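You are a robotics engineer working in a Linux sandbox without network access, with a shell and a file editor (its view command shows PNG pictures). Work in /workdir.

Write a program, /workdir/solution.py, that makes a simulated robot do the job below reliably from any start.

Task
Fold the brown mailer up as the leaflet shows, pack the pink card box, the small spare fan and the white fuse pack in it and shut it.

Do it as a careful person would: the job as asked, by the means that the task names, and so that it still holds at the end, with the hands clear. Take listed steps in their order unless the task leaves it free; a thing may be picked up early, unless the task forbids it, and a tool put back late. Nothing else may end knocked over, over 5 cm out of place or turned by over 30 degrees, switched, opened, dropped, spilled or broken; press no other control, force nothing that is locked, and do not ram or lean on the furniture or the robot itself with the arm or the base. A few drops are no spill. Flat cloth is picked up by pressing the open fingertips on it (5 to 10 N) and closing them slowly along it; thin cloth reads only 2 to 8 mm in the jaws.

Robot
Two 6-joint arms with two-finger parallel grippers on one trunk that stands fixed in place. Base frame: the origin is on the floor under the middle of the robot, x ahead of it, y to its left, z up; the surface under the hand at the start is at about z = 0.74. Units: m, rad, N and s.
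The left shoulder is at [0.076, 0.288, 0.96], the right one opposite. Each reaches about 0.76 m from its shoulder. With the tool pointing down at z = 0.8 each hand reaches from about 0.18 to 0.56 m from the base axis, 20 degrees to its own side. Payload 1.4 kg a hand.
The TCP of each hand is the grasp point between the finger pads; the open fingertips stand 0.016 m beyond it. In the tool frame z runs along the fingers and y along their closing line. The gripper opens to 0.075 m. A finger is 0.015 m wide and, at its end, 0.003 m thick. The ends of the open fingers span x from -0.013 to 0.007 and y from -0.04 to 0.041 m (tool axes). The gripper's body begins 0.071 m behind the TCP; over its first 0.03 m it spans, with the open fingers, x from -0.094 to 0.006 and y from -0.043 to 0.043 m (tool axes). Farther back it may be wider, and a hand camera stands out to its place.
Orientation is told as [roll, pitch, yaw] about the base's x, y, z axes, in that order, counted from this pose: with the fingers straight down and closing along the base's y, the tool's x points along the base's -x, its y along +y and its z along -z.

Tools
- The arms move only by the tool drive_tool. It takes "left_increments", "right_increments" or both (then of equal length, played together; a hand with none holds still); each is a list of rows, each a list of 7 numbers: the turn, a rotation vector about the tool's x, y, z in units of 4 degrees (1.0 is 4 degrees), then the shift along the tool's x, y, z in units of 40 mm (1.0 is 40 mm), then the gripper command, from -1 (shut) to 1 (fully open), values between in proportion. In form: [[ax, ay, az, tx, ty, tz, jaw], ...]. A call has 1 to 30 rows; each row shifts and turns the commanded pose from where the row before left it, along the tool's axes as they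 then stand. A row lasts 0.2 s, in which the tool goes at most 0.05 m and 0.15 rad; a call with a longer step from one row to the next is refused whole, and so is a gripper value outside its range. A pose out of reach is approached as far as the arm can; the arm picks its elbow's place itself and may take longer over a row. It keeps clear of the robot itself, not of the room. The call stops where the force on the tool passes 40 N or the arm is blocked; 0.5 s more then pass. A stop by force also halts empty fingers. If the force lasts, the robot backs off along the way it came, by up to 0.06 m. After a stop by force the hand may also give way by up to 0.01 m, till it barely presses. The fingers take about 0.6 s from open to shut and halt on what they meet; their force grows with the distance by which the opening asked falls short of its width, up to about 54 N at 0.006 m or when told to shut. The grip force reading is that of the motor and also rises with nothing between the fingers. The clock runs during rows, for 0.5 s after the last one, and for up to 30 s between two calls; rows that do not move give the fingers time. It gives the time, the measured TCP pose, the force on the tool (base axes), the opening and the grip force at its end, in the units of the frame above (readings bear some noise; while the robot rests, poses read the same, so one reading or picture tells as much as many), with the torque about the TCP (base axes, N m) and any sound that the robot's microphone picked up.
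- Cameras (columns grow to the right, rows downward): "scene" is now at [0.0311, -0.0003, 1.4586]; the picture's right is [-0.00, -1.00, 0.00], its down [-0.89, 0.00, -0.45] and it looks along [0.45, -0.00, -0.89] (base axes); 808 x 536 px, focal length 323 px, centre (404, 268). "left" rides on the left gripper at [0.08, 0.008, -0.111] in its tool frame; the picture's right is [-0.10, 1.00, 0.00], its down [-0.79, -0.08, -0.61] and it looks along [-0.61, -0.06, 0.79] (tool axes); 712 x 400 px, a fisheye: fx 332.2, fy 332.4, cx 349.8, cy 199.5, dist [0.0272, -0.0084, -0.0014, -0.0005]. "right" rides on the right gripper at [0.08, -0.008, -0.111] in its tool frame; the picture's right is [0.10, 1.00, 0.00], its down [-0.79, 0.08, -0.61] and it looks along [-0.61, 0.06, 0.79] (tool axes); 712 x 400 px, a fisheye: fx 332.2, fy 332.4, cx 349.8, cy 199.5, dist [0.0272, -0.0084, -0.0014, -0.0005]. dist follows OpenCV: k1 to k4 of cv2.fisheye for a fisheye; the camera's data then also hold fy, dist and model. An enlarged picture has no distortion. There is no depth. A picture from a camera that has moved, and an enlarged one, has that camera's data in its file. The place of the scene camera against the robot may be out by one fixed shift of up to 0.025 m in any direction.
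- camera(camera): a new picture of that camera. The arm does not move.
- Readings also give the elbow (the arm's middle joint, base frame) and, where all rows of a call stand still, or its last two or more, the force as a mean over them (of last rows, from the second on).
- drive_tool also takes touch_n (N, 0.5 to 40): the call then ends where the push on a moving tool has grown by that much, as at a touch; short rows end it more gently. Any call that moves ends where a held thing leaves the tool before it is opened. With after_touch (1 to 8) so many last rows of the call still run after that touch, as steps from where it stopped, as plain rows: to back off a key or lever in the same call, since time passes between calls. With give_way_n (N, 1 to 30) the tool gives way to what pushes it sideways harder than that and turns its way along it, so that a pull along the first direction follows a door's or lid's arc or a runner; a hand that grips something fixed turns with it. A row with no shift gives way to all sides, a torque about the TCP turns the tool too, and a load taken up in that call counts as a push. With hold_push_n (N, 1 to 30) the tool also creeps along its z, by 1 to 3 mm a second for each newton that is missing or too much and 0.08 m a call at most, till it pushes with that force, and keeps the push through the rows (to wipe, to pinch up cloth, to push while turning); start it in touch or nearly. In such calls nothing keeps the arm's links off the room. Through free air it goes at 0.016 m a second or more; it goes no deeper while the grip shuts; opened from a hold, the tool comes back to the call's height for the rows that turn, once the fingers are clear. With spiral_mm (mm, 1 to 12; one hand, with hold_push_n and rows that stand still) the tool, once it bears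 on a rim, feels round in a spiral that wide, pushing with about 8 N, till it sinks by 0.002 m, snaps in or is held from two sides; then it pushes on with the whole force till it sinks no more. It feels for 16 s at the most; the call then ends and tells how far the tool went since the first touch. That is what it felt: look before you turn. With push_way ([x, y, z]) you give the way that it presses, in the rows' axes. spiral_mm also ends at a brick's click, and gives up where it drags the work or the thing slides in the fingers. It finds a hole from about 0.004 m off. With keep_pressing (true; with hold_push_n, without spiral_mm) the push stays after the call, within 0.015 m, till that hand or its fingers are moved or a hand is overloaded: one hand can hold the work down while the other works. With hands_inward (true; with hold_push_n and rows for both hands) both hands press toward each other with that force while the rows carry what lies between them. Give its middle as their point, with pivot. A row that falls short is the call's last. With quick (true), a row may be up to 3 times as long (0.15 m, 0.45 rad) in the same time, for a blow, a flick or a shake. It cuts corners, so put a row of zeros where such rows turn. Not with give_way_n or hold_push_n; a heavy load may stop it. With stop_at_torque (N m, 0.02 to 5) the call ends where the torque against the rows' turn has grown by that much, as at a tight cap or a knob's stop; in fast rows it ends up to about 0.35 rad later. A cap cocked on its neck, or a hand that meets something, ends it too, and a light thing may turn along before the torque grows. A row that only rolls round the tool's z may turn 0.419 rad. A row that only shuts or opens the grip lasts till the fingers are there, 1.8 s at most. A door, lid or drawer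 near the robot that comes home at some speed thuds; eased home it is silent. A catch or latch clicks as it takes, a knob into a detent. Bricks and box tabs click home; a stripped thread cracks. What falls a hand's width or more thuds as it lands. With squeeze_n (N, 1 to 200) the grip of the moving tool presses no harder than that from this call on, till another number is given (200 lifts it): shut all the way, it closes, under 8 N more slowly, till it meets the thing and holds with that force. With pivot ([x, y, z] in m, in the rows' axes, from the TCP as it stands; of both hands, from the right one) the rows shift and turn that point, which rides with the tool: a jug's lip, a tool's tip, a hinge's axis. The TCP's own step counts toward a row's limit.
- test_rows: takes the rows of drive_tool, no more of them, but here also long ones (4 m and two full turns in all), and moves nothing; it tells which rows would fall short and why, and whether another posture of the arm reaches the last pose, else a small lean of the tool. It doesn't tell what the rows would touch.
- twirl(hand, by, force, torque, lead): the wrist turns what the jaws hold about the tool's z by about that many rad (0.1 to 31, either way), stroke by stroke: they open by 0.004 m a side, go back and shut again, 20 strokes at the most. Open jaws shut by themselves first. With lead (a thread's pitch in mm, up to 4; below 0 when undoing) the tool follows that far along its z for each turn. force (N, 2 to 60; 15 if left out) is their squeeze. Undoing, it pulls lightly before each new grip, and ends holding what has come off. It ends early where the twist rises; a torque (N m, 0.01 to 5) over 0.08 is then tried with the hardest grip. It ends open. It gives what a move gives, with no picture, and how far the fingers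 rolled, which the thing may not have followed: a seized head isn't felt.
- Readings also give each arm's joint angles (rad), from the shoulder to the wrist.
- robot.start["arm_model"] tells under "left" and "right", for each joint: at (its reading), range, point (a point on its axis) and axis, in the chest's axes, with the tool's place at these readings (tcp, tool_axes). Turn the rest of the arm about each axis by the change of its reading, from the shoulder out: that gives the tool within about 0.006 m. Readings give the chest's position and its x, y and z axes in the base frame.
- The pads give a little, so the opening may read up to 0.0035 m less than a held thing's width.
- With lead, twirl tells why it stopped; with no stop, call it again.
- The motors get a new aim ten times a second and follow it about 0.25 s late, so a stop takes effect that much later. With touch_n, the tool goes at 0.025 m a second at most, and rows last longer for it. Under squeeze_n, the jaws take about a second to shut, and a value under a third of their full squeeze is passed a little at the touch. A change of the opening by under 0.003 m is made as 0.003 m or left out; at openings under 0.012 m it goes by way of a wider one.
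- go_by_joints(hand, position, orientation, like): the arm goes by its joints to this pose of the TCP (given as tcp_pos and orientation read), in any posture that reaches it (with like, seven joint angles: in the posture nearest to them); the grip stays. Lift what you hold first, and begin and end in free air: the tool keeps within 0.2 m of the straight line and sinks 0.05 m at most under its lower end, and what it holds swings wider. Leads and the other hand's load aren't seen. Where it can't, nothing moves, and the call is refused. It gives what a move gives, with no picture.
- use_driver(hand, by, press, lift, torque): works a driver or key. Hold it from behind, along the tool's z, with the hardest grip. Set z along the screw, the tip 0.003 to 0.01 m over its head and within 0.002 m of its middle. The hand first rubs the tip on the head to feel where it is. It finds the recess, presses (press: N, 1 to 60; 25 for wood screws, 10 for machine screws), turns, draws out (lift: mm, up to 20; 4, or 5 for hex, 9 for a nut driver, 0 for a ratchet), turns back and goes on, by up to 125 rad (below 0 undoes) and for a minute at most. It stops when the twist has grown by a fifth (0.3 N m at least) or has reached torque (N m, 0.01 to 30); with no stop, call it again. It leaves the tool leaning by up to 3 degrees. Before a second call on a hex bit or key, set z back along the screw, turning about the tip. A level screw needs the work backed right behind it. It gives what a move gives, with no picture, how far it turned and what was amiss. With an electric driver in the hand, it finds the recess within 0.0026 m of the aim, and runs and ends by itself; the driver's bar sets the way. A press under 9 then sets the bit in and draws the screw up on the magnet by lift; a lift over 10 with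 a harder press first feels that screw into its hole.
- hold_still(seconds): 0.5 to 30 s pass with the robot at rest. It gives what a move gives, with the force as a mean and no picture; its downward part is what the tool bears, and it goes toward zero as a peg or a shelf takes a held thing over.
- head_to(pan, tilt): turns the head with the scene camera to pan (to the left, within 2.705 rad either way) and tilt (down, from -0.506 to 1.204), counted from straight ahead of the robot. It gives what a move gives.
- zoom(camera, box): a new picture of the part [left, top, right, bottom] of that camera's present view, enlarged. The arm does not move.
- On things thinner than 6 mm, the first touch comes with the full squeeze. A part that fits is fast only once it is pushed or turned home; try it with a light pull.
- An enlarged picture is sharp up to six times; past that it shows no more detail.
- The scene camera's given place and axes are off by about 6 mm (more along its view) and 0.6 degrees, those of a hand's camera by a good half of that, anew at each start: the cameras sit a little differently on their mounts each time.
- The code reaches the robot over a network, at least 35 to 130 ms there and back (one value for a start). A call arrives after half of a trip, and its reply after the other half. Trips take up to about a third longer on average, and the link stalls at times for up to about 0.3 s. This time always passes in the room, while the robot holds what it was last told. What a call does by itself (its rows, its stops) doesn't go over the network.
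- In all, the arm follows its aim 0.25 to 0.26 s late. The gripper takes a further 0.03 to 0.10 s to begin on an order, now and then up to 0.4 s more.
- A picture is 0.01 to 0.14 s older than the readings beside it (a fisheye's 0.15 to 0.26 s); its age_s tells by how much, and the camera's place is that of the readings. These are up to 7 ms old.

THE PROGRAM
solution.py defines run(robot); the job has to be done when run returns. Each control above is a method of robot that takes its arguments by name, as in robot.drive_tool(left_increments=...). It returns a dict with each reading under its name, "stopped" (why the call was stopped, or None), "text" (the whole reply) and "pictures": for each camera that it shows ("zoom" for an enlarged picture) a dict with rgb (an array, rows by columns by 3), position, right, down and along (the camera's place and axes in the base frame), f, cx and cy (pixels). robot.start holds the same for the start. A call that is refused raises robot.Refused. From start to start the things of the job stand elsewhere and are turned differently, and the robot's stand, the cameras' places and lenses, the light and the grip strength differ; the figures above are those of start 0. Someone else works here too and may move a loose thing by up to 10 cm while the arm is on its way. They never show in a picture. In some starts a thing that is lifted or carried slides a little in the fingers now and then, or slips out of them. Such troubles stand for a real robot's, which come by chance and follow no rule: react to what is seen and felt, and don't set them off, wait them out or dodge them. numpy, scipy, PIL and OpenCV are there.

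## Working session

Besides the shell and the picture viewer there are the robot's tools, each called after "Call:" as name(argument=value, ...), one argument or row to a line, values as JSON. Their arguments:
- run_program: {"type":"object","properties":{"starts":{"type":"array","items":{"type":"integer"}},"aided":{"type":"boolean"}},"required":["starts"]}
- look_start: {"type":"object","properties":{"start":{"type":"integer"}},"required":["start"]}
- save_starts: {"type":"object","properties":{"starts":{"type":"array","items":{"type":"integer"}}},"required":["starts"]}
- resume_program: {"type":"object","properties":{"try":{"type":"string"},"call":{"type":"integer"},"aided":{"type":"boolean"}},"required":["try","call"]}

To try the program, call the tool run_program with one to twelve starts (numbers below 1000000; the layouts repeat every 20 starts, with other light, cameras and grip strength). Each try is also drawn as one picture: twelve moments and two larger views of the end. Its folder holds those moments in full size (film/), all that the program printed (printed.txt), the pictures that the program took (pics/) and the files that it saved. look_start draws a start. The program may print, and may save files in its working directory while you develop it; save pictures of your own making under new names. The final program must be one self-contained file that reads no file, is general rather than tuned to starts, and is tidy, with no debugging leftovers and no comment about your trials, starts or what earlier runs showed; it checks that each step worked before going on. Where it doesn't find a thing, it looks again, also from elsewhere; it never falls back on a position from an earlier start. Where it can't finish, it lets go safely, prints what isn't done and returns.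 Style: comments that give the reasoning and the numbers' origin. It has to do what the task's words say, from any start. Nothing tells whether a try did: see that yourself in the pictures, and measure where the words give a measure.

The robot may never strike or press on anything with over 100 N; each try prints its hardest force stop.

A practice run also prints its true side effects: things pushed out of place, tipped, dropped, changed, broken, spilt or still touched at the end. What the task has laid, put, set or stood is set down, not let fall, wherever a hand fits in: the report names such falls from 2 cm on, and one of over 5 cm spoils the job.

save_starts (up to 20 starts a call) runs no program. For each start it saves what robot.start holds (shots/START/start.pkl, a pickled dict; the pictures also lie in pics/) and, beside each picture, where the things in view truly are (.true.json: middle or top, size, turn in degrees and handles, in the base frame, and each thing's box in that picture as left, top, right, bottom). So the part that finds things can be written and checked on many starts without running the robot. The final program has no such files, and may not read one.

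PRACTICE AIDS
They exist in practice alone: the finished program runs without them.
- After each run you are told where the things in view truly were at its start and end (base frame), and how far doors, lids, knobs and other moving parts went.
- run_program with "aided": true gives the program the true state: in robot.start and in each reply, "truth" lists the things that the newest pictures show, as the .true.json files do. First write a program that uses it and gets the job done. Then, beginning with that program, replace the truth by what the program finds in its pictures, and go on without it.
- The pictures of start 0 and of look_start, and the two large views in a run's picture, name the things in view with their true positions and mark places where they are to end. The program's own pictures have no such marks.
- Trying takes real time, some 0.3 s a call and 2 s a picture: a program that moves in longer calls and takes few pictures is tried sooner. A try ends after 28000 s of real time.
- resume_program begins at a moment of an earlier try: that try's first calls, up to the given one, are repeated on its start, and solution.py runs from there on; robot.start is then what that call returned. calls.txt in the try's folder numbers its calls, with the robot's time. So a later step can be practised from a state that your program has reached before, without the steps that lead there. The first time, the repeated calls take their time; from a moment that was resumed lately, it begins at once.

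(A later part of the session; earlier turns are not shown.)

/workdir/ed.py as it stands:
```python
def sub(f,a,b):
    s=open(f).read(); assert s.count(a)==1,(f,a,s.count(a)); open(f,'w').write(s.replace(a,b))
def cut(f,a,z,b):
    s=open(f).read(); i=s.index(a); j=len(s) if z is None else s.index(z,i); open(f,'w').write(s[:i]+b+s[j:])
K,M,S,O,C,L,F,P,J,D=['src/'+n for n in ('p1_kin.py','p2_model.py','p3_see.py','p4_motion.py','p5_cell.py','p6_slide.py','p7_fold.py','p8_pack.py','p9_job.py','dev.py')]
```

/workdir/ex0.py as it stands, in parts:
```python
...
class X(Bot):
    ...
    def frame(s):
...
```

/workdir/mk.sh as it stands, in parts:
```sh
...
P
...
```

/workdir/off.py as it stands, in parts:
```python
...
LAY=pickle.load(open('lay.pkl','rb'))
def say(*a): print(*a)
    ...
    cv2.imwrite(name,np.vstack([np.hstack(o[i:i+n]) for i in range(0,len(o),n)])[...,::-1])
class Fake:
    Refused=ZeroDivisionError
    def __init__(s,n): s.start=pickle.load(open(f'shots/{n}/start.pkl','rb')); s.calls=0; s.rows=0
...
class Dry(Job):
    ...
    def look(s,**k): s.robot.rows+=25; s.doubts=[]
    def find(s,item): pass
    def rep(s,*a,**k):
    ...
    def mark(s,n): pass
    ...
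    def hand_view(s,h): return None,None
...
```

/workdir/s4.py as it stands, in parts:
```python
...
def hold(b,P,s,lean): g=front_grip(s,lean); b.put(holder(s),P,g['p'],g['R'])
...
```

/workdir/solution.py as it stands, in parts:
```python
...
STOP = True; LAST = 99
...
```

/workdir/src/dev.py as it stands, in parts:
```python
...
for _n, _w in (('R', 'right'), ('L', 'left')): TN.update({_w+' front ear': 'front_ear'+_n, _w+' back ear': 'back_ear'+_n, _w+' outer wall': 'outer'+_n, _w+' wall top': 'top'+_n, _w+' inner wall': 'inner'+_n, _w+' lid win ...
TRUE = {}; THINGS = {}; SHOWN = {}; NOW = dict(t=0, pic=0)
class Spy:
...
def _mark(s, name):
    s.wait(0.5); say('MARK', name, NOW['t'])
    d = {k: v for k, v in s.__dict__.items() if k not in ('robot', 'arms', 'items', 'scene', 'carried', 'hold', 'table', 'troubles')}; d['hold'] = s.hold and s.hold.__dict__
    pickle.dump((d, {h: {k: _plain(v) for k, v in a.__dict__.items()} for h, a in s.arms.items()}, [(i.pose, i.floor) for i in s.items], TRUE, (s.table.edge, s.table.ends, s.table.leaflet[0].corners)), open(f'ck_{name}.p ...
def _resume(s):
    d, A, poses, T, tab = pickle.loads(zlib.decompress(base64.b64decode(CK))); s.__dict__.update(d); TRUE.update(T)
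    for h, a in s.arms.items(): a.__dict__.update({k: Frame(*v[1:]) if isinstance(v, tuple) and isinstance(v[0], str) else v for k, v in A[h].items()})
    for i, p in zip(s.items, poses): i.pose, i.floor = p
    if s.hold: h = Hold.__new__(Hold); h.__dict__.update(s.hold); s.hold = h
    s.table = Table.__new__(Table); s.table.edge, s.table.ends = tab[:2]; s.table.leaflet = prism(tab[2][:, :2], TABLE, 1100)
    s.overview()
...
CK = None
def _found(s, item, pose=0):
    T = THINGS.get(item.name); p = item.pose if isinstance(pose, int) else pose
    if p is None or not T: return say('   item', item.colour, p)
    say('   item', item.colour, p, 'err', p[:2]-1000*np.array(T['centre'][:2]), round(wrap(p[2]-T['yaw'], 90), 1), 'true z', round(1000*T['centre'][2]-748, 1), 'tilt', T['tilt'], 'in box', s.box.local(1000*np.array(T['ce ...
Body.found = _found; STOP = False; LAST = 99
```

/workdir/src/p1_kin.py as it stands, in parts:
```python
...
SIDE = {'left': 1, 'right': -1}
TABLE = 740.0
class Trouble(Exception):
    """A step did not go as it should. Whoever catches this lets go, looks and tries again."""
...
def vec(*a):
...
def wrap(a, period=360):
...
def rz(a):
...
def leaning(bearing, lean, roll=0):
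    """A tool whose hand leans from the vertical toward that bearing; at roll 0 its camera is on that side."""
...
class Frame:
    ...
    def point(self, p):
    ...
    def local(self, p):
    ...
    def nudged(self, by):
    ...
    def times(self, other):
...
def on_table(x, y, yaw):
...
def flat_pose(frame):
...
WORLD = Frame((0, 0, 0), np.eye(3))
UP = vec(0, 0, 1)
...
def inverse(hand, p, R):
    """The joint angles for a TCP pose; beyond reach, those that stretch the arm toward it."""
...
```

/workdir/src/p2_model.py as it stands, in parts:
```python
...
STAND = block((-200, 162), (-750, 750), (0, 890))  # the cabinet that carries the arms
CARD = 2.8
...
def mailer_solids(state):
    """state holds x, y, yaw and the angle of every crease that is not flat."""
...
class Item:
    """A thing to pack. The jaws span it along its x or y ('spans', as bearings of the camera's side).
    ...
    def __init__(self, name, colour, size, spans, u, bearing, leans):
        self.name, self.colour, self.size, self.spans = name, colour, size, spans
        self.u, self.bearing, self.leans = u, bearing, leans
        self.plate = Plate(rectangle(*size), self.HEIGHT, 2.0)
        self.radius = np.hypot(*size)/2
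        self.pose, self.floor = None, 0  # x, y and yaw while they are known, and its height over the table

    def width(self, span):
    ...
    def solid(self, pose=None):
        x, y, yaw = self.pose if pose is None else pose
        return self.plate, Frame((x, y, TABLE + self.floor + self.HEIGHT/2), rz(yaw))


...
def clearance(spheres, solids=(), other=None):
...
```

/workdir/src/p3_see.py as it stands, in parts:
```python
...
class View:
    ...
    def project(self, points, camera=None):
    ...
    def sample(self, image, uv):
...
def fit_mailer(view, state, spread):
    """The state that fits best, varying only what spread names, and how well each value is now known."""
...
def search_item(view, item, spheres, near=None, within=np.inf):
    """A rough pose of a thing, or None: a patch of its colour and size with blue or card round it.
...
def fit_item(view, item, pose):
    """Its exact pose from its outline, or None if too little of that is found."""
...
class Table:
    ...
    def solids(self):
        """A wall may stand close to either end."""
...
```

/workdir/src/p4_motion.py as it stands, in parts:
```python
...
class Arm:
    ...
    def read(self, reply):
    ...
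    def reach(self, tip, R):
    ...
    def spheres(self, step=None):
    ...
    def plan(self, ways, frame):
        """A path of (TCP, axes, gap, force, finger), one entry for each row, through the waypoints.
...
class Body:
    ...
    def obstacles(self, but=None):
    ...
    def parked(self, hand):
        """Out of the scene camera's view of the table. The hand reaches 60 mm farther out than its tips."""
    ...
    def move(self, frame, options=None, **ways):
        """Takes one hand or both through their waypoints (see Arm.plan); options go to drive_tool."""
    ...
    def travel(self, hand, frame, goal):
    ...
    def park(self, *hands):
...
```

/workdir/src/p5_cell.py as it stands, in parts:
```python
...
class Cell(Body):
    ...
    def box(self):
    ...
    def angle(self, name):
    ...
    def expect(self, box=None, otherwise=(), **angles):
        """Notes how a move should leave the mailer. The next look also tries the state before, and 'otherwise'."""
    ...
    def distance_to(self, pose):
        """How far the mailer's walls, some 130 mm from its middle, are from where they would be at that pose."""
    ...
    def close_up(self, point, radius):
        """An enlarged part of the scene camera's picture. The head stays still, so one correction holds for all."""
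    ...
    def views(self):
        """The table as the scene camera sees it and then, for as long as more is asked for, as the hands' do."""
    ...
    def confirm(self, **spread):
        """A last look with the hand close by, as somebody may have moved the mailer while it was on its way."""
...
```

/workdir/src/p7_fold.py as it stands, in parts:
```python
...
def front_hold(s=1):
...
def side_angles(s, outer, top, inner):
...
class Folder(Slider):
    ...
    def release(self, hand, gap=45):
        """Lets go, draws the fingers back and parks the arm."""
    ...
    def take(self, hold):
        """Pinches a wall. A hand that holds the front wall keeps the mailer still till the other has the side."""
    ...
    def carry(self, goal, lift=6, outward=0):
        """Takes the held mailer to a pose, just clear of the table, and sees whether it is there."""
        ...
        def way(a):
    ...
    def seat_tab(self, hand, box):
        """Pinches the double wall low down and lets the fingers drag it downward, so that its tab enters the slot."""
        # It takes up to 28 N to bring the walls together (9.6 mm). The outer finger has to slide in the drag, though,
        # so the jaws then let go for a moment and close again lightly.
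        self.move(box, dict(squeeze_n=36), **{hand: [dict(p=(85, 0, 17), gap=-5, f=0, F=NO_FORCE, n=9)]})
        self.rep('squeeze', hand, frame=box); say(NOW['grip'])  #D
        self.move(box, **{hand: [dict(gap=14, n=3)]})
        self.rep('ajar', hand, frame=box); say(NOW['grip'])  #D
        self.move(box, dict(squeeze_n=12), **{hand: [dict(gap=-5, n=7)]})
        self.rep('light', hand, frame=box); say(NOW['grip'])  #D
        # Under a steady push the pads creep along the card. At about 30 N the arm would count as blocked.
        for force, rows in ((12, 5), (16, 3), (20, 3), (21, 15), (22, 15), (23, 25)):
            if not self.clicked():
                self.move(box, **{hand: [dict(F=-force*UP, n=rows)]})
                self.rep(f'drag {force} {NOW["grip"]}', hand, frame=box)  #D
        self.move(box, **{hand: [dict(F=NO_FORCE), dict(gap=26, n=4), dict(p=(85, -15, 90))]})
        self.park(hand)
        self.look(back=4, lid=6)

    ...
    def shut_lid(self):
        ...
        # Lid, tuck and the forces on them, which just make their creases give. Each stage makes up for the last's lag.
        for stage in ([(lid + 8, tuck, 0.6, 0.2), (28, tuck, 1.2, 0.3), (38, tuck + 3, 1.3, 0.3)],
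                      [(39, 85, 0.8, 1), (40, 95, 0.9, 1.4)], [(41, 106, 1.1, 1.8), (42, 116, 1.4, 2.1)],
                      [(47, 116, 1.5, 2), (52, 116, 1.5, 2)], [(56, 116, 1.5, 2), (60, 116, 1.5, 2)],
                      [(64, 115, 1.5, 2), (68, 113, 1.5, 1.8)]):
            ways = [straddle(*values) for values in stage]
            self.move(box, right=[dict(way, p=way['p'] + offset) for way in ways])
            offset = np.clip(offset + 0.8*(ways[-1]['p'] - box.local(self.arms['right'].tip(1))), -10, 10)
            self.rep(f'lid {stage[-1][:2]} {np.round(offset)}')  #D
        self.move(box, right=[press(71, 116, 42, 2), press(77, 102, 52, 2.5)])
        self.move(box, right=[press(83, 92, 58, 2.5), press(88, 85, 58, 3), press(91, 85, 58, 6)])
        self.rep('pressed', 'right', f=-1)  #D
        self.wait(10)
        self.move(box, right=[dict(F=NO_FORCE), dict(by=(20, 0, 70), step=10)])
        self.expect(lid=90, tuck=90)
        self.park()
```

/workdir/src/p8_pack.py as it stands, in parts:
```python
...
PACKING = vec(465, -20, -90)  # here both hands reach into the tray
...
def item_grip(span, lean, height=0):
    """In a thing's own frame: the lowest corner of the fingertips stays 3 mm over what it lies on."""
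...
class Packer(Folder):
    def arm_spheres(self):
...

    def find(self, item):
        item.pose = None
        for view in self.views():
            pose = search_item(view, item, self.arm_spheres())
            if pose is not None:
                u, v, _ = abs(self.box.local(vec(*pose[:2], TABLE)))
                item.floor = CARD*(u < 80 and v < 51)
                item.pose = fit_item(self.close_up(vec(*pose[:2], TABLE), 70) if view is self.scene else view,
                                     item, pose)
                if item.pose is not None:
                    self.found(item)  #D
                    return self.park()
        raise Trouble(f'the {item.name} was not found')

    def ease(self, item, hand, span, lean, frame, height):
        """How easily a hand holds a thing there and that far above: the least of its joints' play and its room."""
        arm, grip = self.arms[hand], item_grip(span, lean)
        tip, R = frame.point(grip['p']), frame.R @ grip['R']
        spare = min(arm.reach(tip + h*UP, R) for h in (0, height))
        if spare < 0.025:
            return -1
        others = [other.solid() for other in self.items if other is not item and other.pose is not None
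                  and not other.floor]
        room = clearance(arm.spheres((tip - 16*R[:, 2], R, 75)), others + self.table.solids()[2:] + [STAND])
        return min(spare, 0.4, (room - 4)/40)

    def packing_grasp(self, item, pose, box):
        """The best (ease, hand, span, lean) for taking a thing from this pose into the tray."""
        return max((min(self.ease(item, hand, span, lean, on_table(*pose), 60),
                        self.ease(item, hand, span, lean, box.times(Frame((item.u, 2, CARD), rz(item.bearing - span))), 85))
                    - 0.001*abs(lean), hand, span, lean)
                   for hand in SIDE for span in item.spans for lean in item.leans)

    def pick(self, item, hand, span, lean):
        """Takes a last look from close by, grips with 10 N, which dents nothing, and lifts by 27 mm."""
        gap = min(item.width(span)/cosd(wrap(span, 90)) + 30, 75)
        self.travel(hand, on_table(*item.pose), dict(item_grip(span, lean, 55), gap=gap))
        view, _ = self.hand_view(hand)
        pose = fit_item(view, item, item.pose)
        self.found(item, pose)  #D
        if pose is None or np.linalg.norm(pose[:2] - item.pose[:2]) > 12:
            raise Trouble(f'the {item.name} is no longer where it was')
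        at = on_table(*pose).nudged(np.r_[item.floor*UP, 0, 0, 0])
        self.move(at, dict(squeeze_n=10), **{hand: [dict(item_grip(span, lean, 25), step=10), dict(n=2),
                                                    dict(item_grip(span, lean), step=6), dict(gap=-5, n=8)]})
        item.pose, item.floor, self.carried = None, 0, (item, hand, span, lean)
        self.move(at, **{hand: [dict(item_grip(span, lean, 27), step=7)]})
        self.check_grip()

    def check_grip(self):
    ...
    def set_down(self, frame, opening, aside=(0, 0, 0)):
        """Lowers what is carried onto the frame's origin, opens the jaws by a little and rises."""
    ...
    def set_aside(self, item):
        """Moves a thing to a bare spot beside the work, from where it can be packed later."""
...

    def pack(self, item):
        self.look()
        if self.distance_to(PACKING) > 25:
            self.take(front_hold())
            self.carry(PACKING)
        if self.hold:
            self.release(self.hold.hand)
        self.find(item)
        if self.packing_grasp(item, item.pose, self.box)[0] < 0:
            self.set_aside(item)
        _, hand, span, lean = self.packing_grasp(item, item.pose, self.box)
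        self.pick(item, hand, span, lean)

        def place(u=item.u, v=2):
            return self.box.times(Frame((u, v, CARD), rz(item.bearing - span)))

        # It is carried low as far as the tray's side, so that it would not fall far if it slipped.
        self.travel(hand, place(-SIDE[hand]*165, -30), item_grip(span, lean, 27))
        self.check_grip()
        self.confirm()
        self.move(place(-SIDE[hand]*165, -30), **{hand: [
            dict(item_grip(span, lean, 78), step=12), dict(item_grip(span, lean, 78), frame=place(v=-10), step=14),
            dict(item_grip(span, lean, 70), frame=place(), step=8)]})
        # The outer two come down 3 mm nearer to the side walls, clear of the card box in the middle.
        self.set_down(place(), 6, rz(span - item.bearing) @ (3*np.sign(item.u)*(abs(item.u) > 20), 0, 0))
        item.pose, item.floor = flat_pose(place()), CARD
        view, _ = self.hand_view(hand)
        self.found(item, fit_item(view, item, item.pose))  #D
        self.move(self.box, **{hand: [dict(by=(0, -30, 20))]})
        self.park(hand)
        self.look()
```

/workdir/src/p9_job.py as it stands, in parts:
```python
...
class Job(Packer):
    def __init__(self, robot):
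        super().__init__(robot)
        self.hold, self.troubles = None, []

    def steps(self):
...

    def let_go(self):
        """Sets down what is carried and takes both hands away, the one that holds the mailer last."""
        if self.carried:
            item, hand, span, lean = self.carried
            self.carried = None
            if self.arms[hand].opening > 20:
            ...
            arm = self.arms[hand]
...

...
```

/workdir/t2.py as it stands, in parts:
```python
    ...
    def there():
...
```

View /workdir/pics/a.png

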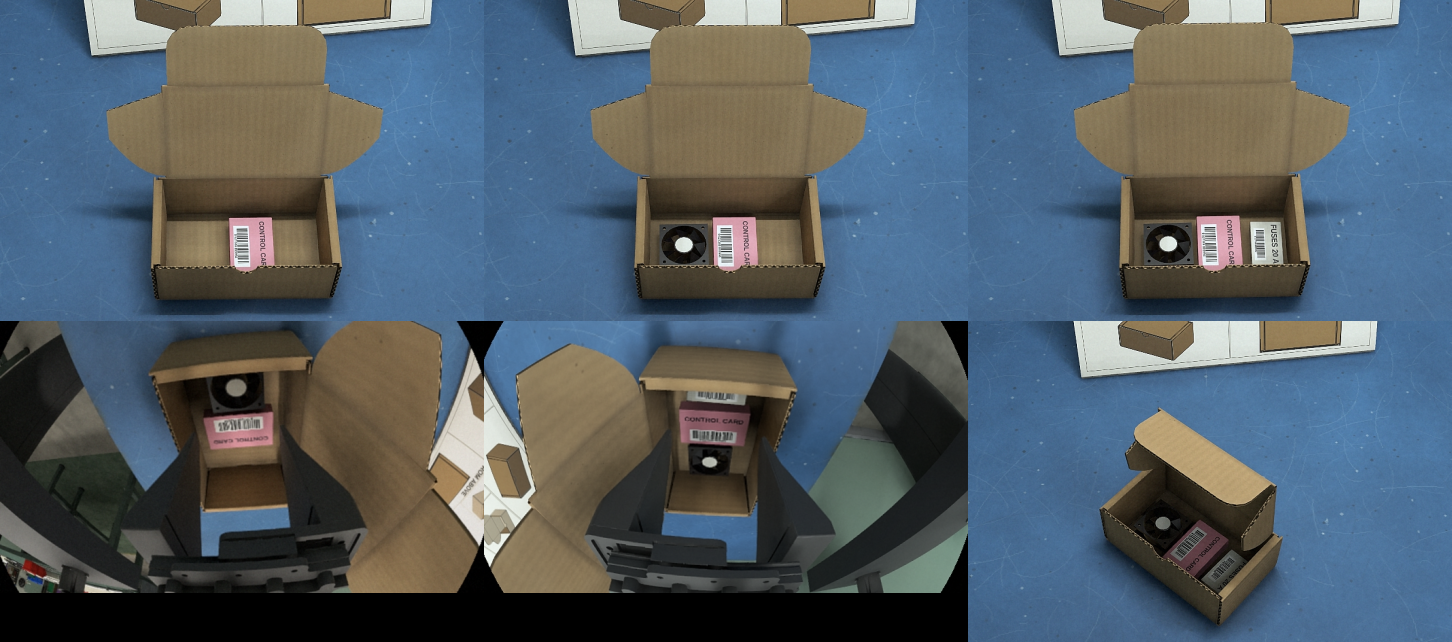

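```bash
cd /workdir && cat > e_.py <<'E'
from ed import *
cut(P,"    def find(self, item):","    def packing_grasp(",'''    def find(self, item):
        item.pose = None
        for view in self.views():
            pose = search_item(view, item, self.arm_spheres())
            if pose is not None:
                item.pose = fit_item(self.close_up(vec(*pose[:2], TABLE), 70) if view is self.scene else view,
                                     item, pose)
                if item.pose is not None:
                    self.found(item)  #D
                    return self.park()
        raise Trouble(f'the {item.name} was not found')

    def contents(self):
        """The area (mm²) that things cover in the tray, as far as the front wall lets the scene camera see it."""
        view = self.close_up(self.box.origin, 90)
        floor = np.stack(np.meshgrid(np.arange(-78., 79), np.arange(-18., 48), CARD + Item.HEIGHT), -1)[:, :, 0]
        return (view.sample(view.card, view.project(self.box.point(floor))) < 0.5).sum()

    def ease(self, item, hand, span, lean, frame, height, solids=()):
        """How easily a hand holds a thing there and that far above: the least of its joints' play and its room."""
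        arm, grip = self.arms[hand], item_grip(span, lean)
        tip, R = frame.point(grip['p']), frame.R @ grip['R']
        spare = min(arm.reach(tip + h*UP, R) for h in (0, height))
        if spare < 0.025:
            return -1
        others = [other.solid() for other in self.items if other is not item and other.pose is not None]
        room = clearance(arm.spheres((tip - 16*R[:, 2], R, 75)), [STAND, *self.table.solids()[2:], *others, *solids])
        return min(spare, 0.4, (room - 4)/40)

''')
cut(P,"        return max((min(self.ease(","    def pick(",'''        def ease(hand, span, lean):
            return min(self.ease(item, hand, span, lean, on_table(*pose), 60, walls),
                       self.ease(item, hand, span, lean, box.times(item.place(span)), 85)) - 0.001*abs(lean)

        walls = mailer_solids({**self.mailer, **dict(zip(('x', 'y', 'yaw'), flat_pose(box)))}) if self.angle('back') else []
        return max((ease(*grasp), *grasp) for grasp in itertools.product(SIDE, item.spans, item.leans))

''')
sub(P,"        at = on_table(*pose).nudged(np.r_[item.floor*UP, 0, 0, 0])\n","        at = on_table(*pose)\n")
sub(P,"        item.pose, item.floor, self.carried = None, 0, (item, hand, span, lean)\n","        item.pose, self.carried = None, (item, hand, span, lean)\n")
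cut(P,"    def pack(self, item):",None,'''    def pack(self, item):
        self.look()
        if self.distance_to(PACKING) > 25:
            self.take(front_hold())
            self.carry(PACKING)
        if self.hold:
            self.release(self.hold.hand)
        # An earlier try may have ended with the thing in the tray.
        if not self.has_arrived(item):
            self.put_in(item)
            if not self.has_arrived(item):
                raise Trouble(f'the {item.name} is not in the mailer')

    def has_arrived(self, item):
        """Whether more of the tray's floor is covered than before; two thirds of a thing are in sight there."""
        covered = self.contents()
        say('   covered', self.covered, covered, 'share', round((covered - self.covered)/np.prod(item.size), 2))  #D
        if covered - self.covered < 0.35*np.prod(item.size):
            return False
        self.covered, item.pose = covered, None
        return True

    def put_in(self, item):
        self.find(item)
        if self.packing_grasp(item, item.pose, self.box)[0] < 0:
            self.set_aside(item)
        _, hand, span, lean = self.packing_grasp(item, item.pose, self.box)
        self.pick(item, hand, span, lean)

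        def place(*at):
            return self.box.times(item.place(span, *at))

        # It is carried low as far as the tray's side, so that it would not fall far if it slipped.
        self.travel(hand, place(-SIDE[hand]*165, -30), item_grip(span, lean, 27))
        self.check_grip()
        self.confirm()
        self.move(place(-SIDE[hand]*165, -30), **{hand: [
            dict(item_grip(span, lean, 78), step=12), dict(item_grip(span, lean, 78), frame=place(item.u, -10), step=14),
            dict(item_grip(span, lean, 70), frame=place(), step=8)]})
        # The outer two come down 3 mm nearer to the side walls, clear of the card box in the middle.
        self.set_down(place(), 6, rz(span - item.bearing) @ (3*np.sign(item.u)*(abs(item.u) > 20), 0, 0))
        self.move(self.box, **{hand: [dict(by=(0, -30, 20))]})
        self.park(hand)
        self.look()
        self.found(item)  #D

''')
sub(M,"        self.pose, self.floor = None, 0  # x, y and yaw while they are known, and its height over the table\n","        self.pose = None  # x, y and yaw, while it is known to lie on the table\n")
sub(M,"TABLE + self.floor + self.HEIGHT/2), rz(yaw))\n","""TABLE + self.HEIGHT/2), rz(yaw))

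    def place(self, span, u=None, v=2):
        \"\"\"Its own frame within the mailer's, as it is put in when the jaws span it that way.\"\"\"
        return Frame((self.u if u is None else u, v, CARD), rz(self.bearing - span))
""")
sub(J,"        self.hold, self.troubles = None, []\n","        self.hold, self.troubles, self.covered = None, [], 0\n")
cut(J,"    def let_go(self):",None,'''    def let_go(self, hand):
        """Sets down what the hand carries, lets go of what it holds and takes it away."""
        arm = self.arms[hand]
        if self.carried and self.carried[1] == hand:
            (_, _, span, lean), self.carried = self.carried, None
            if arm.opening > 20:
                drop = arm.tip()[2] - TABLE - item_grip(span, lean)['p'][2]
                self.move(WORLD, **{hand: [dict(by=-drop*UP, step=6), dict(gap=min(arm.opening + 8, 75), n=5)]})
        if np.linalg.norm(arm.tip() - self.parked(hand)['p']) > 25:
            self.release(hand, min(arm.opening + 25, 75) if arm.opening > 0.8 else 0)

    def attempt(self, action, *arguments):
        try:
            action(*arguments)
        except (Trouble, self.robot.Refused) as trouble:
            self.troubles.append(trouble)
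            self.rep(f'TROUBLE {trouble}', 'left', 'right'); say([f'{f.name}:{f.lineno}' for f in traceback.extract_tb(trouble.__traceback__)])  #D
            return False
        return True

    def do(self, first=0):
        steps = self.steps()
        for i, (name, step) in enumerate(steps):
            if i < first: continue  #D
            say('==', i, name)  #D
            for tries_left in (2, 1, 0):
                if self.attempt(step):
                    break
                if STOP: return  #D
                reason = self.troubles[-1]
                # The hand that holds the mailer goes last.
                for hand in sorted(SIDE, key=lambda hand: bool(self.hold) and self.hold.hand == hand):
                    self.attempt(self.let_go, hand)
                if not tries_left:
                    print(f'Stopped because {reason}. Not done:', ', '.join(name for name, _ in steps[i:]))
                    return
            self.mark(f's{i + 1}')  #D
            if i + 1 >= LAST: return  #D

''')
sub(F,"""        self.expect(lid=90, tuck=90)
        self.park()
""","""        # Had the tuck come down outside the front wall, the lid would spring back to 53.
        self.expect(lid=90, tuck=90, otherwise=[dict(lid=53, tuck=70)])
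        self.park()
        self.look()
        # From above, a lid that is a little ajar looks shut; from the side its edge stands out against the table.
        self.travel('right', self.box, dict(p=(60, 0, 150), R=leaning(0, 20), gap=75))
        state, sure, found = fit_mailer(self.hand_view('right')[0], {**self.mailer, 'lid': min(self.angle('lid'), 78)},
                                        dict(x=5, y=5, yaw=2, lid=15))
        self.seen(0, state, sure, found)  #D
        self.park()
""")
sub(D,"[(i.pose, i.floor) for i in s.items]","[(i.pose, 0) for i in s.items]")
sub(D,"i.pose, i.floor = p","i.pose = None if p[1] else p[0]")
cut(D,"def _found(","Body.found =",'''def _found(s, item, pose=0):
    T = THINGS.get(item.name); p = item.pose if isinstance(pose, int) else pose
    if not T: return say('   item', item.colour, p)
    c = 1000*np.array(T['centre'])
    say('   item', item.colour, p, *(('in box', s.box.local(c)) if p is None else ('err', p[:2]-c[:2], round(wrap(p[2]-T['yaw'], 90), 1), 'z', round(c[2]-748, 1))), 'tilt', T['tilt'])
''')
sub(F,"        self.rep('squeeze', hand, frame=box); say(NOW['grip'])  #D\n","        self.rep(f'squeeze {NOW[\"grip\"]}', hand, frame=box)  #D\n")
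sub(F,"        self.rep('ajar', hand, frame=box); say(NOW['grip'])  #D\n","")
sub(F,"        self.rep('light', hand, frame=box); say(NOW['grip'])  #D\n","        self.rep(f'light {NOW[\"grip\"]}', hand, frame=box)  #D\n")
sub(F,"self.rep(f'lid {stage[-1][:2]} {np.round(offset)}')","self.rep(f'lid {np.array(stage[-1][:2])} {np.round(offset)}')")
sub(F,"        self.move(box, dict(squeeze_n=12), **{hand: [dict(gap=-5, n=7)]})","        self.move(box, dict(squeeze_n=10), **{hand: [dict(gap=-5, n=7)]})")
E
python3 e_.py; grep -n "floor" src/*.py | grep -v "^src/p3"; cat > src/exp.py <<'E'
def run(robot):
    job = Job(Spy(robot))
    try: job.do()
    except Exception: say(traceback.format_exc())
E
cat t1.py | cut -c1-200; sed -n 28,60p off.py | cut -c1-220
```

```text
src/p8_pack.py:31:        floor = np.stack(np.meshgrid(np.arange(-78., 79), np.arange(-18., 48), CARD + Item.HEIGHT), -1)[:, :, 0]
src/p8_pack.py:32:        return (view.sample(view.card, view.project(self.box.point(floor))) < 0.5).sum()
src/p8_pack.py:141:        """Whether more of the tray's floor is covered than before; two thirds of a thing are in sight there."""
from off import *
import off
def go(n):
    c=Dry(n); tab=c.table
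    def T(view):
        t=fake_table(tab.edge)
        for p,f in mailer_solids(c.mailer)+[i.solid() for i in c.items if i.pose is not None]:
            t.bare[p.distance(f,(MAP+1.4*UP).reshape(-1,3)).reshape(MAP.shape[:2])<0]=0
        return t
    class TT(Table):
        def __new__(cls,view=None): return T(view) if view is None and busy else object.__new__(cls)
    off.fit_item=lambda v,i,p:p
    off.Table=lambda v:(setattr(off,'Table',Table),T(v),setattr(off,'Table',fn))[1]; fn=off.Table
    for name,step in c.steps()[1:]:
        t=time.time(); r=c.robot.rows
        try: step()
        except Trouble as e: print(n,name,'TROUBLE',e,traceback.format_exc().split('\n')[3::3]); break
        print(n,name,round(time.time()-t),round((c.robot.rows-r)*.2),c.show())
    off.Table=Table
for n in map(int,sys.argv[1:]): go(n)
class Dry(Job):
    def __init__(s,n,edge=None):
        Job.__init__(s,Fake(n)); L=LAY[n]; s.mailer=dict(L['blank']); s.table=fake_table(edge or L['edge']); s.quiet=True; s.worst={}; s.tag=''
        for it in s.items: it.pose=vec(*L['items'].get(it.name,(500,-280,10)))
    def drive(s,paths,options=None):
        for h,p in paths.items():
            a=s.arms[h]; a.rows(p); a.measured=a.sent=a.goal; a.opening=a.gap if a.gap>=0 else s.carried[0].width(s.carried[2]) if s.carried else 9 if s.mailer.get('outerR',0)>80 and h=='right' and not s.mailer.get('wing
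        s.robot.calls+=1; s.robot.rows+=len(p); s.sounds.append('click'); return dict(text='',stopped=None)
    def wait(s,t): s.robot.rows+=5*t
    def look(s,**k): s.robot.rows+=25; s.doubts=[]
    def find(s,item): pass
    def rep(s,*a,**k):
        s.tag=a[0]
        if not s.quiet: print(a[0])
    def mark(s,n): pass
    def found(s,*a): pass
    def hand_view(s,h): return None,None
    def overview(s): return None
    def check(s,paths):
        n=max(map(len,paths.values()))
        for k in sorted(set(list(range(0,n,3))+[n-1])):
            S={h:s.arms[h].spheres(paths[h][k] if h in paths else None) for h in SIDE}
            v=dict(hands=clearance(S['left'],(),S['right']),stand=min(clearance(a,[STAND]) for a in S.values()),walls=min(clearance(a,s.table.solids()[2:]) for a in S.values()))
            if not paths[list(paths)[0]][k] is None: v.update({'q'+h[0]:100*s.arms[h].spare(*paths[h][k][:2]) for h in paths})
            for a,b in v.items(): s.worst[a]=min(s.worst.get(a,(999,'')),(b,s.tag))
    def show(s): o=' '.join(f'{k}:{v:.0f}@{t}' for k,(v,t) in sorted(s.worst.items(),key=lambda e:e[1][0])[:4]); s.worst={}; return o
```

```bash
cd /workdir && python3 - <<'E'
s=open('off.py').read()
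s=s.replace("    def find(s,item): pass\n","    def find(s,item): pass\n    def has_arrived(s,item): return item.pose is None\n    def seen(s,*a): pass\n")
s=s.replace("class Fake:","def fit_mailer(v,st,sp): return {**st,'lid':90},{},None\nclass Fake:")
open('off.py','w').write(s)
E
time python3 t1.py 12 2>&1 | cut -c1-200 | tail -22; sh mk.sh
```

```text
      r lag [0.  0.2 2.6] along 0.1 off [3.9 0.9 0. ]
      l lag [ 0.1 -0.   4.9] along 0.1 off [ 3.7 -1.2  0. ]
      r lag [-0.2  0.3  2.4] along 0.3 off [3.9 1.  0. ]
      end lags [-0.  -0.   5.2] [-0.3  0.3  2.2] off by 0 5 5
12 fold the front wall 12 338 qr:6@grip black ql:9@slid walls:27@slid hands:45@sweep 132 f5.2
   held [ 366.1  -12.1 -106. ]
12 crease the back wall 1 47 qr:27@base up walls:27@base up ql:33@carried stand:57@base up
   held [ 391.3   22.  -131. ]
12 fold the back wall 1 82 ql:18@carried qr:21@carried walls:23@carried stand:52@sweep 153 f0.0
   held [ 460.5   42.  -100. ]
Traceback (most recent call last):
  File "/workdir/t1.py", line 20, in <module>
    for n in map(int,sys.argv[1:]): go(n)
                                    ~~^^^
  File "/workdir/t1.py", line 16, in go
    try: step()
         ~~~~^^
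  File "<string>", line 1963, in <lambda>
  File "<string>", line 1663, in fold_side
  File "<string>", line 1615, in roll_side
  File "<string>", line 1625, in seat_tab
KeyError: 'grip'
real	0m17.594s
user	0m17.967s
sys	0m0.183s
```

```bash
cd /workdir && sed -i 's/NOW = dict(t=0, pic=0)/NOW = dict(t=0, pic=0, grip=0)/' src/dev.py && time python3 t1.py 12 2>&1 | cut -c1-200 | tail -14; sh mk.sh
```

```text
   held [ 366.1  -12.1 -106. ]
12 crease the back wall 1 47 qr:27@base up walls:27@base up ql:33@carried stand:57@base up
   held [ 391.3   22.  -131. ]
12 fold the back wall 1 82 ql:18@carried qr:21@carried walls:23@carried stand:52@sweep 153 f0.0
   held [ 460.5   42.  -100. ]
12 fold the right side 2 159 ql:21@held qr:21@carried walls:26@carried hands:26@roll 160
   held [455.  -62.1 -81. ]
12 fold the left side 3 181 ql:22@carried stand:27@back_earL top qr:28@light 0 hands:31@roll 160
   held [460.5 -17.2 -90. ]
12 pack the pink card box 2 96 qr:9@carried walls:23@carried ql:26@carried stand:57@light 0
12 pack the small spare fan 1 44 ql:16@grip black walls:27@grip black stand:57@grip pink hands:359@grip black
   aside white [ 404. -495.   62.] -> [ 408. -354.  180.] 0 48
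   CLOSE right 2 12 1
12 pack the white fuse pack TROUBLE the right arm finds no free way ['         ~~~~^^', '  File "<string>", line 1929, in put_in', '  File "<string>", line 865, in travel', '']
real	0m25.550s
user	0m26.577s
sys	0m0.139s
```

```bash
cd /workdir && cat > t_.py <<'E'
from off import *
import off
c=Dry(12); c.mailer=dict(x=460.5,y=-17,yaw=-90,front=89,back=89,lid=-20,**side_angles(1,89,81,99),**side_angles(-1,89,81,99),front_earR=90,front_earL=90,back_earR=90,back_earL=90)
c.park(); off.fit_item=lambda v,i,p:p
for i in c.items[:2]: i.pose=None
it=c.items[2]
for pose in ((404,-495,62),(408,-354,180)):
    it.pose=vec(*pose); print(c.packing_grasp(it,it.pose,c.box), [(s,l,round(c.ease(it,'right',s,l,on_table(*pose),60),2),round(c.ease(it,'right',s,l,c.box.times(it.place(s)),85),2)) for s in it.spans for l in it.leans])
_,h,s,l=c.packing_grasp(it,it.pose,c.box); c.pick(it,h,s,l); a=c.arms[h]
g=dict(item_grip(s,l,27),joints=True,frame=c.box.times(it.place(s,165,-30)))
for st in a.plan([g],WORLD): print(st[0],round(a.spare(*st[:2]),2),[round(clearance(a.spheres(st),[o])) for o in c.obstacles()[:5]],round(clearance(a.spheres(st),c.obstacles()[5:])),np.round(inverse(h,*st[:2]),1))
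print(LAY[12]); 
E
python3 t_.py | cut -c1-250
```

```text
(-1.0, 'right', 270, 0) [(90, -15, np.float64(-1.83), -1), (90, 0, np.float64(-1.45), np.float64(0.16)), (90, 10, np.float64(-1.27), np.float64(0.27)), (270, -15, -1, -1), (270, 0, -1, np.float64(0.16)), (270, 10, -1, np.float64(0.27))]
(np.float64(0.2557486782572154), 'right', 270, 10) [(90, -15, 0.4, -1), (90, 0, 0.4, np.float64(0.16)), (90, 10, np.float64(0.37), np.float64(0.27)), (270, -15, 0.4, -1), (270, 0, 0.4, np.float64(0.16)), (270, 10, 0.4, np.float64(0.27))]
[ 406.8 -344.   787.2] 0.76 [164, 25, 213, 718, 108] 100 [-0.2  0.5  1.9  0.6  1.7  1.3]
[ 405.6 -337.1  787.5] 0.85 [166, 26, 211, 714, 113] 96 [-0.2  0.5  1.9  0.6  1.7  1.2]
[ 404.2 -330.6  787.9] 0.86 [168, 26, 209, 712, 118] 93 [-0.1  0.5  1.9  0.6  1.7  1.1]
[ 402.8 -324.4  788.3] 0.85 [170, 26, 207, 711, 123] 92 [-0.1  0.5  1.9  0.6  1.7  1. ]
[ 401.5 -318.6  788.7] 0.85 [169, 27, 205, 710, 129] 91 [-0.1  0.5  1.9  0.6  1.7  1. ]
[ 400.2 -313.1  789.1] 0.84 [160, 27, 203, 711, 135] 93 [-0.1  0.5  1.9  0.6  1.7  0.9]
[ 398.9 -307.9  789.5] 0.83 [153, 28, 201, 713, 142] 95 [-0.1  0.6  1.9  0.6  1.7  0.8]
[ 397.8 -303.   789.8] 0.83 [146, 28, 199, 716, 149] 97 [-0.1  0.6  1.9  0.6  1.7  0.7]
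[ 396.9 -298.3  790.2] 0.82 [139, 29, 198, 720, 157] 99 [-0.   0.6  1.9  0.7  1.6  0.6]
[ 396.2 -293.9  790.5] 0.82 [134, 29, 196, 724, 165] 103 [-0.   0.6  1.9  0.7  1.6  0.5]
[ 395.6 -289.7  790.9] 0.81 [130, 29, 195, 729, 174] 100 [-0.   0.6  1.9  0.7  1.6  0.5]
[ 395.3 -285.6  791.1] 0.81 [127, 30, 194, 734, 184] 101 [0.  0.6 1.9 0.7 1.6 0.4]
[ 395.3 -281.6  791.4] 0.8 [125, 30, 193, 733, 193] 94 [0.  0.6 1.9 0.7 1.6 0.3]
[ 395.5 -277.7  791.5] 0.79 [124, 30, 192, 729, 204] 88 [0.  0.6 1.9 0.7 1.6 0.2]
[ 396.  -273.9  791.7] 0.79 [124, 30, 191, 724, 208] 81 [0.1 0.6 1.9 0.7 1.6 0.1]
[ 396.7 -270.   791.8] 0.78 [126, 30, 190, 717, 212] 73 [0.1 0.6 1.8 0.7 1.6 0. ]
[ 397.8 -266.1  791.8] 0.78 [129, 30, 190, 707, 216] 63 [ 0.1  0.6  1.8  0.7  1.6 -0.1]
[ 399.1 -262.   791.8] 0.77 [133, 30, 189, 696, 219] 53 [ 0.1  0.6  1.8  0.7  1.5 -0.1]
[ 400.6 -257.9  791.8] 0.76 [138, 30, 189, 686, 217] 51 [ 0.1  0.6  1.8  0.7  1.5 -0.2]
[ 402.4 -253.5  791.7] 0.76 [144, 30, 189, 677, 212] 46 [ 0.2  0.6  1.8  0.7  1.5 -0.3]
[ 404.5 -249.   791.5] 0.75 [151, 30, 189, 667, 209] 43 [ 0.2  0.6  1.8  0.7  1.5 -0.4]
[ 406.7 -244.1  791.4] 0.75 [159, 30, 189, 658, 206] 41 [ 0.2  0.6  1.8  0.7  1.5 -0.5]
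[ 409.1 -239.   791.2] 0.74 [168, 30, 189, 650, 203] 39 [ 0.2  0.6  1.8  0.7  1.5 -0.6]
[ 411.7 -233.6  791. ] 0.74 [177, 29, 189, 642, 202] 37 [ 0.2  0.6  1.8  0.7  1.5 -0.6]
[ 414.3 -227.8  790.8] 0.73 [177, 29, 190, 635, 202] 37 [ 0.2  0.6  1.8  0.7  1.5 -0.7]
[ 417.1 -221.7  790.5] 0.72 [177, 29, 190, 628, 203] 38 [ 0.3  0.6  1.8  0.7  1.5 -0.8]
[ 419.9 -215.1  790.3] 0.72 [176, 29, 191, 621, 206] 38 [ 0.3  0.6  1.8  0.7  1.4 -0.9]
[ 422.6 -208.2  790.1] 0.71 [176, 28, 192, 616, 209] 39 [ 0.3  0.6  1.8  0.7  1.4 -1. ]
[ 425.4 -200.8  789.9] 0.71 [176, 28, 193, 610, 214] 36 [ 0.3  0.6  1.8  0.7  1.4 -1.1]
[ 428.  -193.   789.8] 0.7 [176, 28, 194, 604, 220] 34 [ 0.3  0.6  1.8  0.7  1.4 -1.1]
[ 430.5 -184.8  789.7] 0.7 [176, 28, 196, 598, 228] 31 [ 0.3  0.6  1.8  0.7  1.4 -1.2]
{'blank': {'x': np.float64(495.030558415317), 'y': np.float64(-156.09358017939078), 'yaw': np.float64(31.15947984215178)}, 'edge': 300, 'items': {'pink card box': (505.0, -424.0, 88.0), 'small spare fan': (351.0, 165.0, -77.0), 'white fuse pack': (40
```

```bash
cd /workdir && sed -n 1925,1931p <(cat src/p[1-9]*.py) && cat > t_.py <<'E'
from off import *
import off
c=Dry(12); c.mailer=dict(x=460.5,y=-17,yaw=-90,front=89,back=89,lid=-20,**side_angles(1,89,81,99),**side_angles(-1,89,81,99),front_earR=90,front_earL=90,back_earR=90,back_earL=90)
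c.park(); off.fit_item=lambda v,i,p:p
for i in c.items[:2]: i.pose=None
it=c.items[2]; off.Table=lambda v:c.table
c.set_aside(it)
_,h,s,l=c.packing_grasp(it,it.pose,c.box); print(h,s,l); c.pick(it,h,s,l); a=c.arms[h]
g=dict(item_grip(s,l,27),joints=True,frame=c.box.times(it.place(s,165,-30)))
for st in a.plan([g],WORLD)[::3]: print(st[0],round(a.spare(*st[:2]),2),[round(clearance(a.spheres(st),[o])) for o in c.obstacles()[:5]],round(clearance(a.spheres(st),c.obstacles()[5:])),np.round(inverse(h,*st[:2]),1))
E
python3 t_.py | cut -c1-250
```

```text
    def put_in(self, item):
        self.find(item)
        if self.packing_grasp(item, item.pose, self.box)[0] < 0:
            self.set_aside(item)
        _, hand, span, lean = self.packing_grasp(item, item.pose, self.box)
        self.pick(item, hand, span, lean)
   aside white [ 404. -495.   62.] -> [ 408. -354.  180.] 0 48
   CLOSE right 2 12 1Traceback (most recent call last):
  File "/workdir/t_.py", line 7, in <module>
    c.set_aside(it)
    ~~~~~~~~~~~^^^^
  File "<string>", line 1889, in set_aside
  File "<string>", line 1834, in pick
  File "<string>", line 865, in travel
  File "<string>", line 861, in route
off.Trouble: the right arm finds no free way
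```

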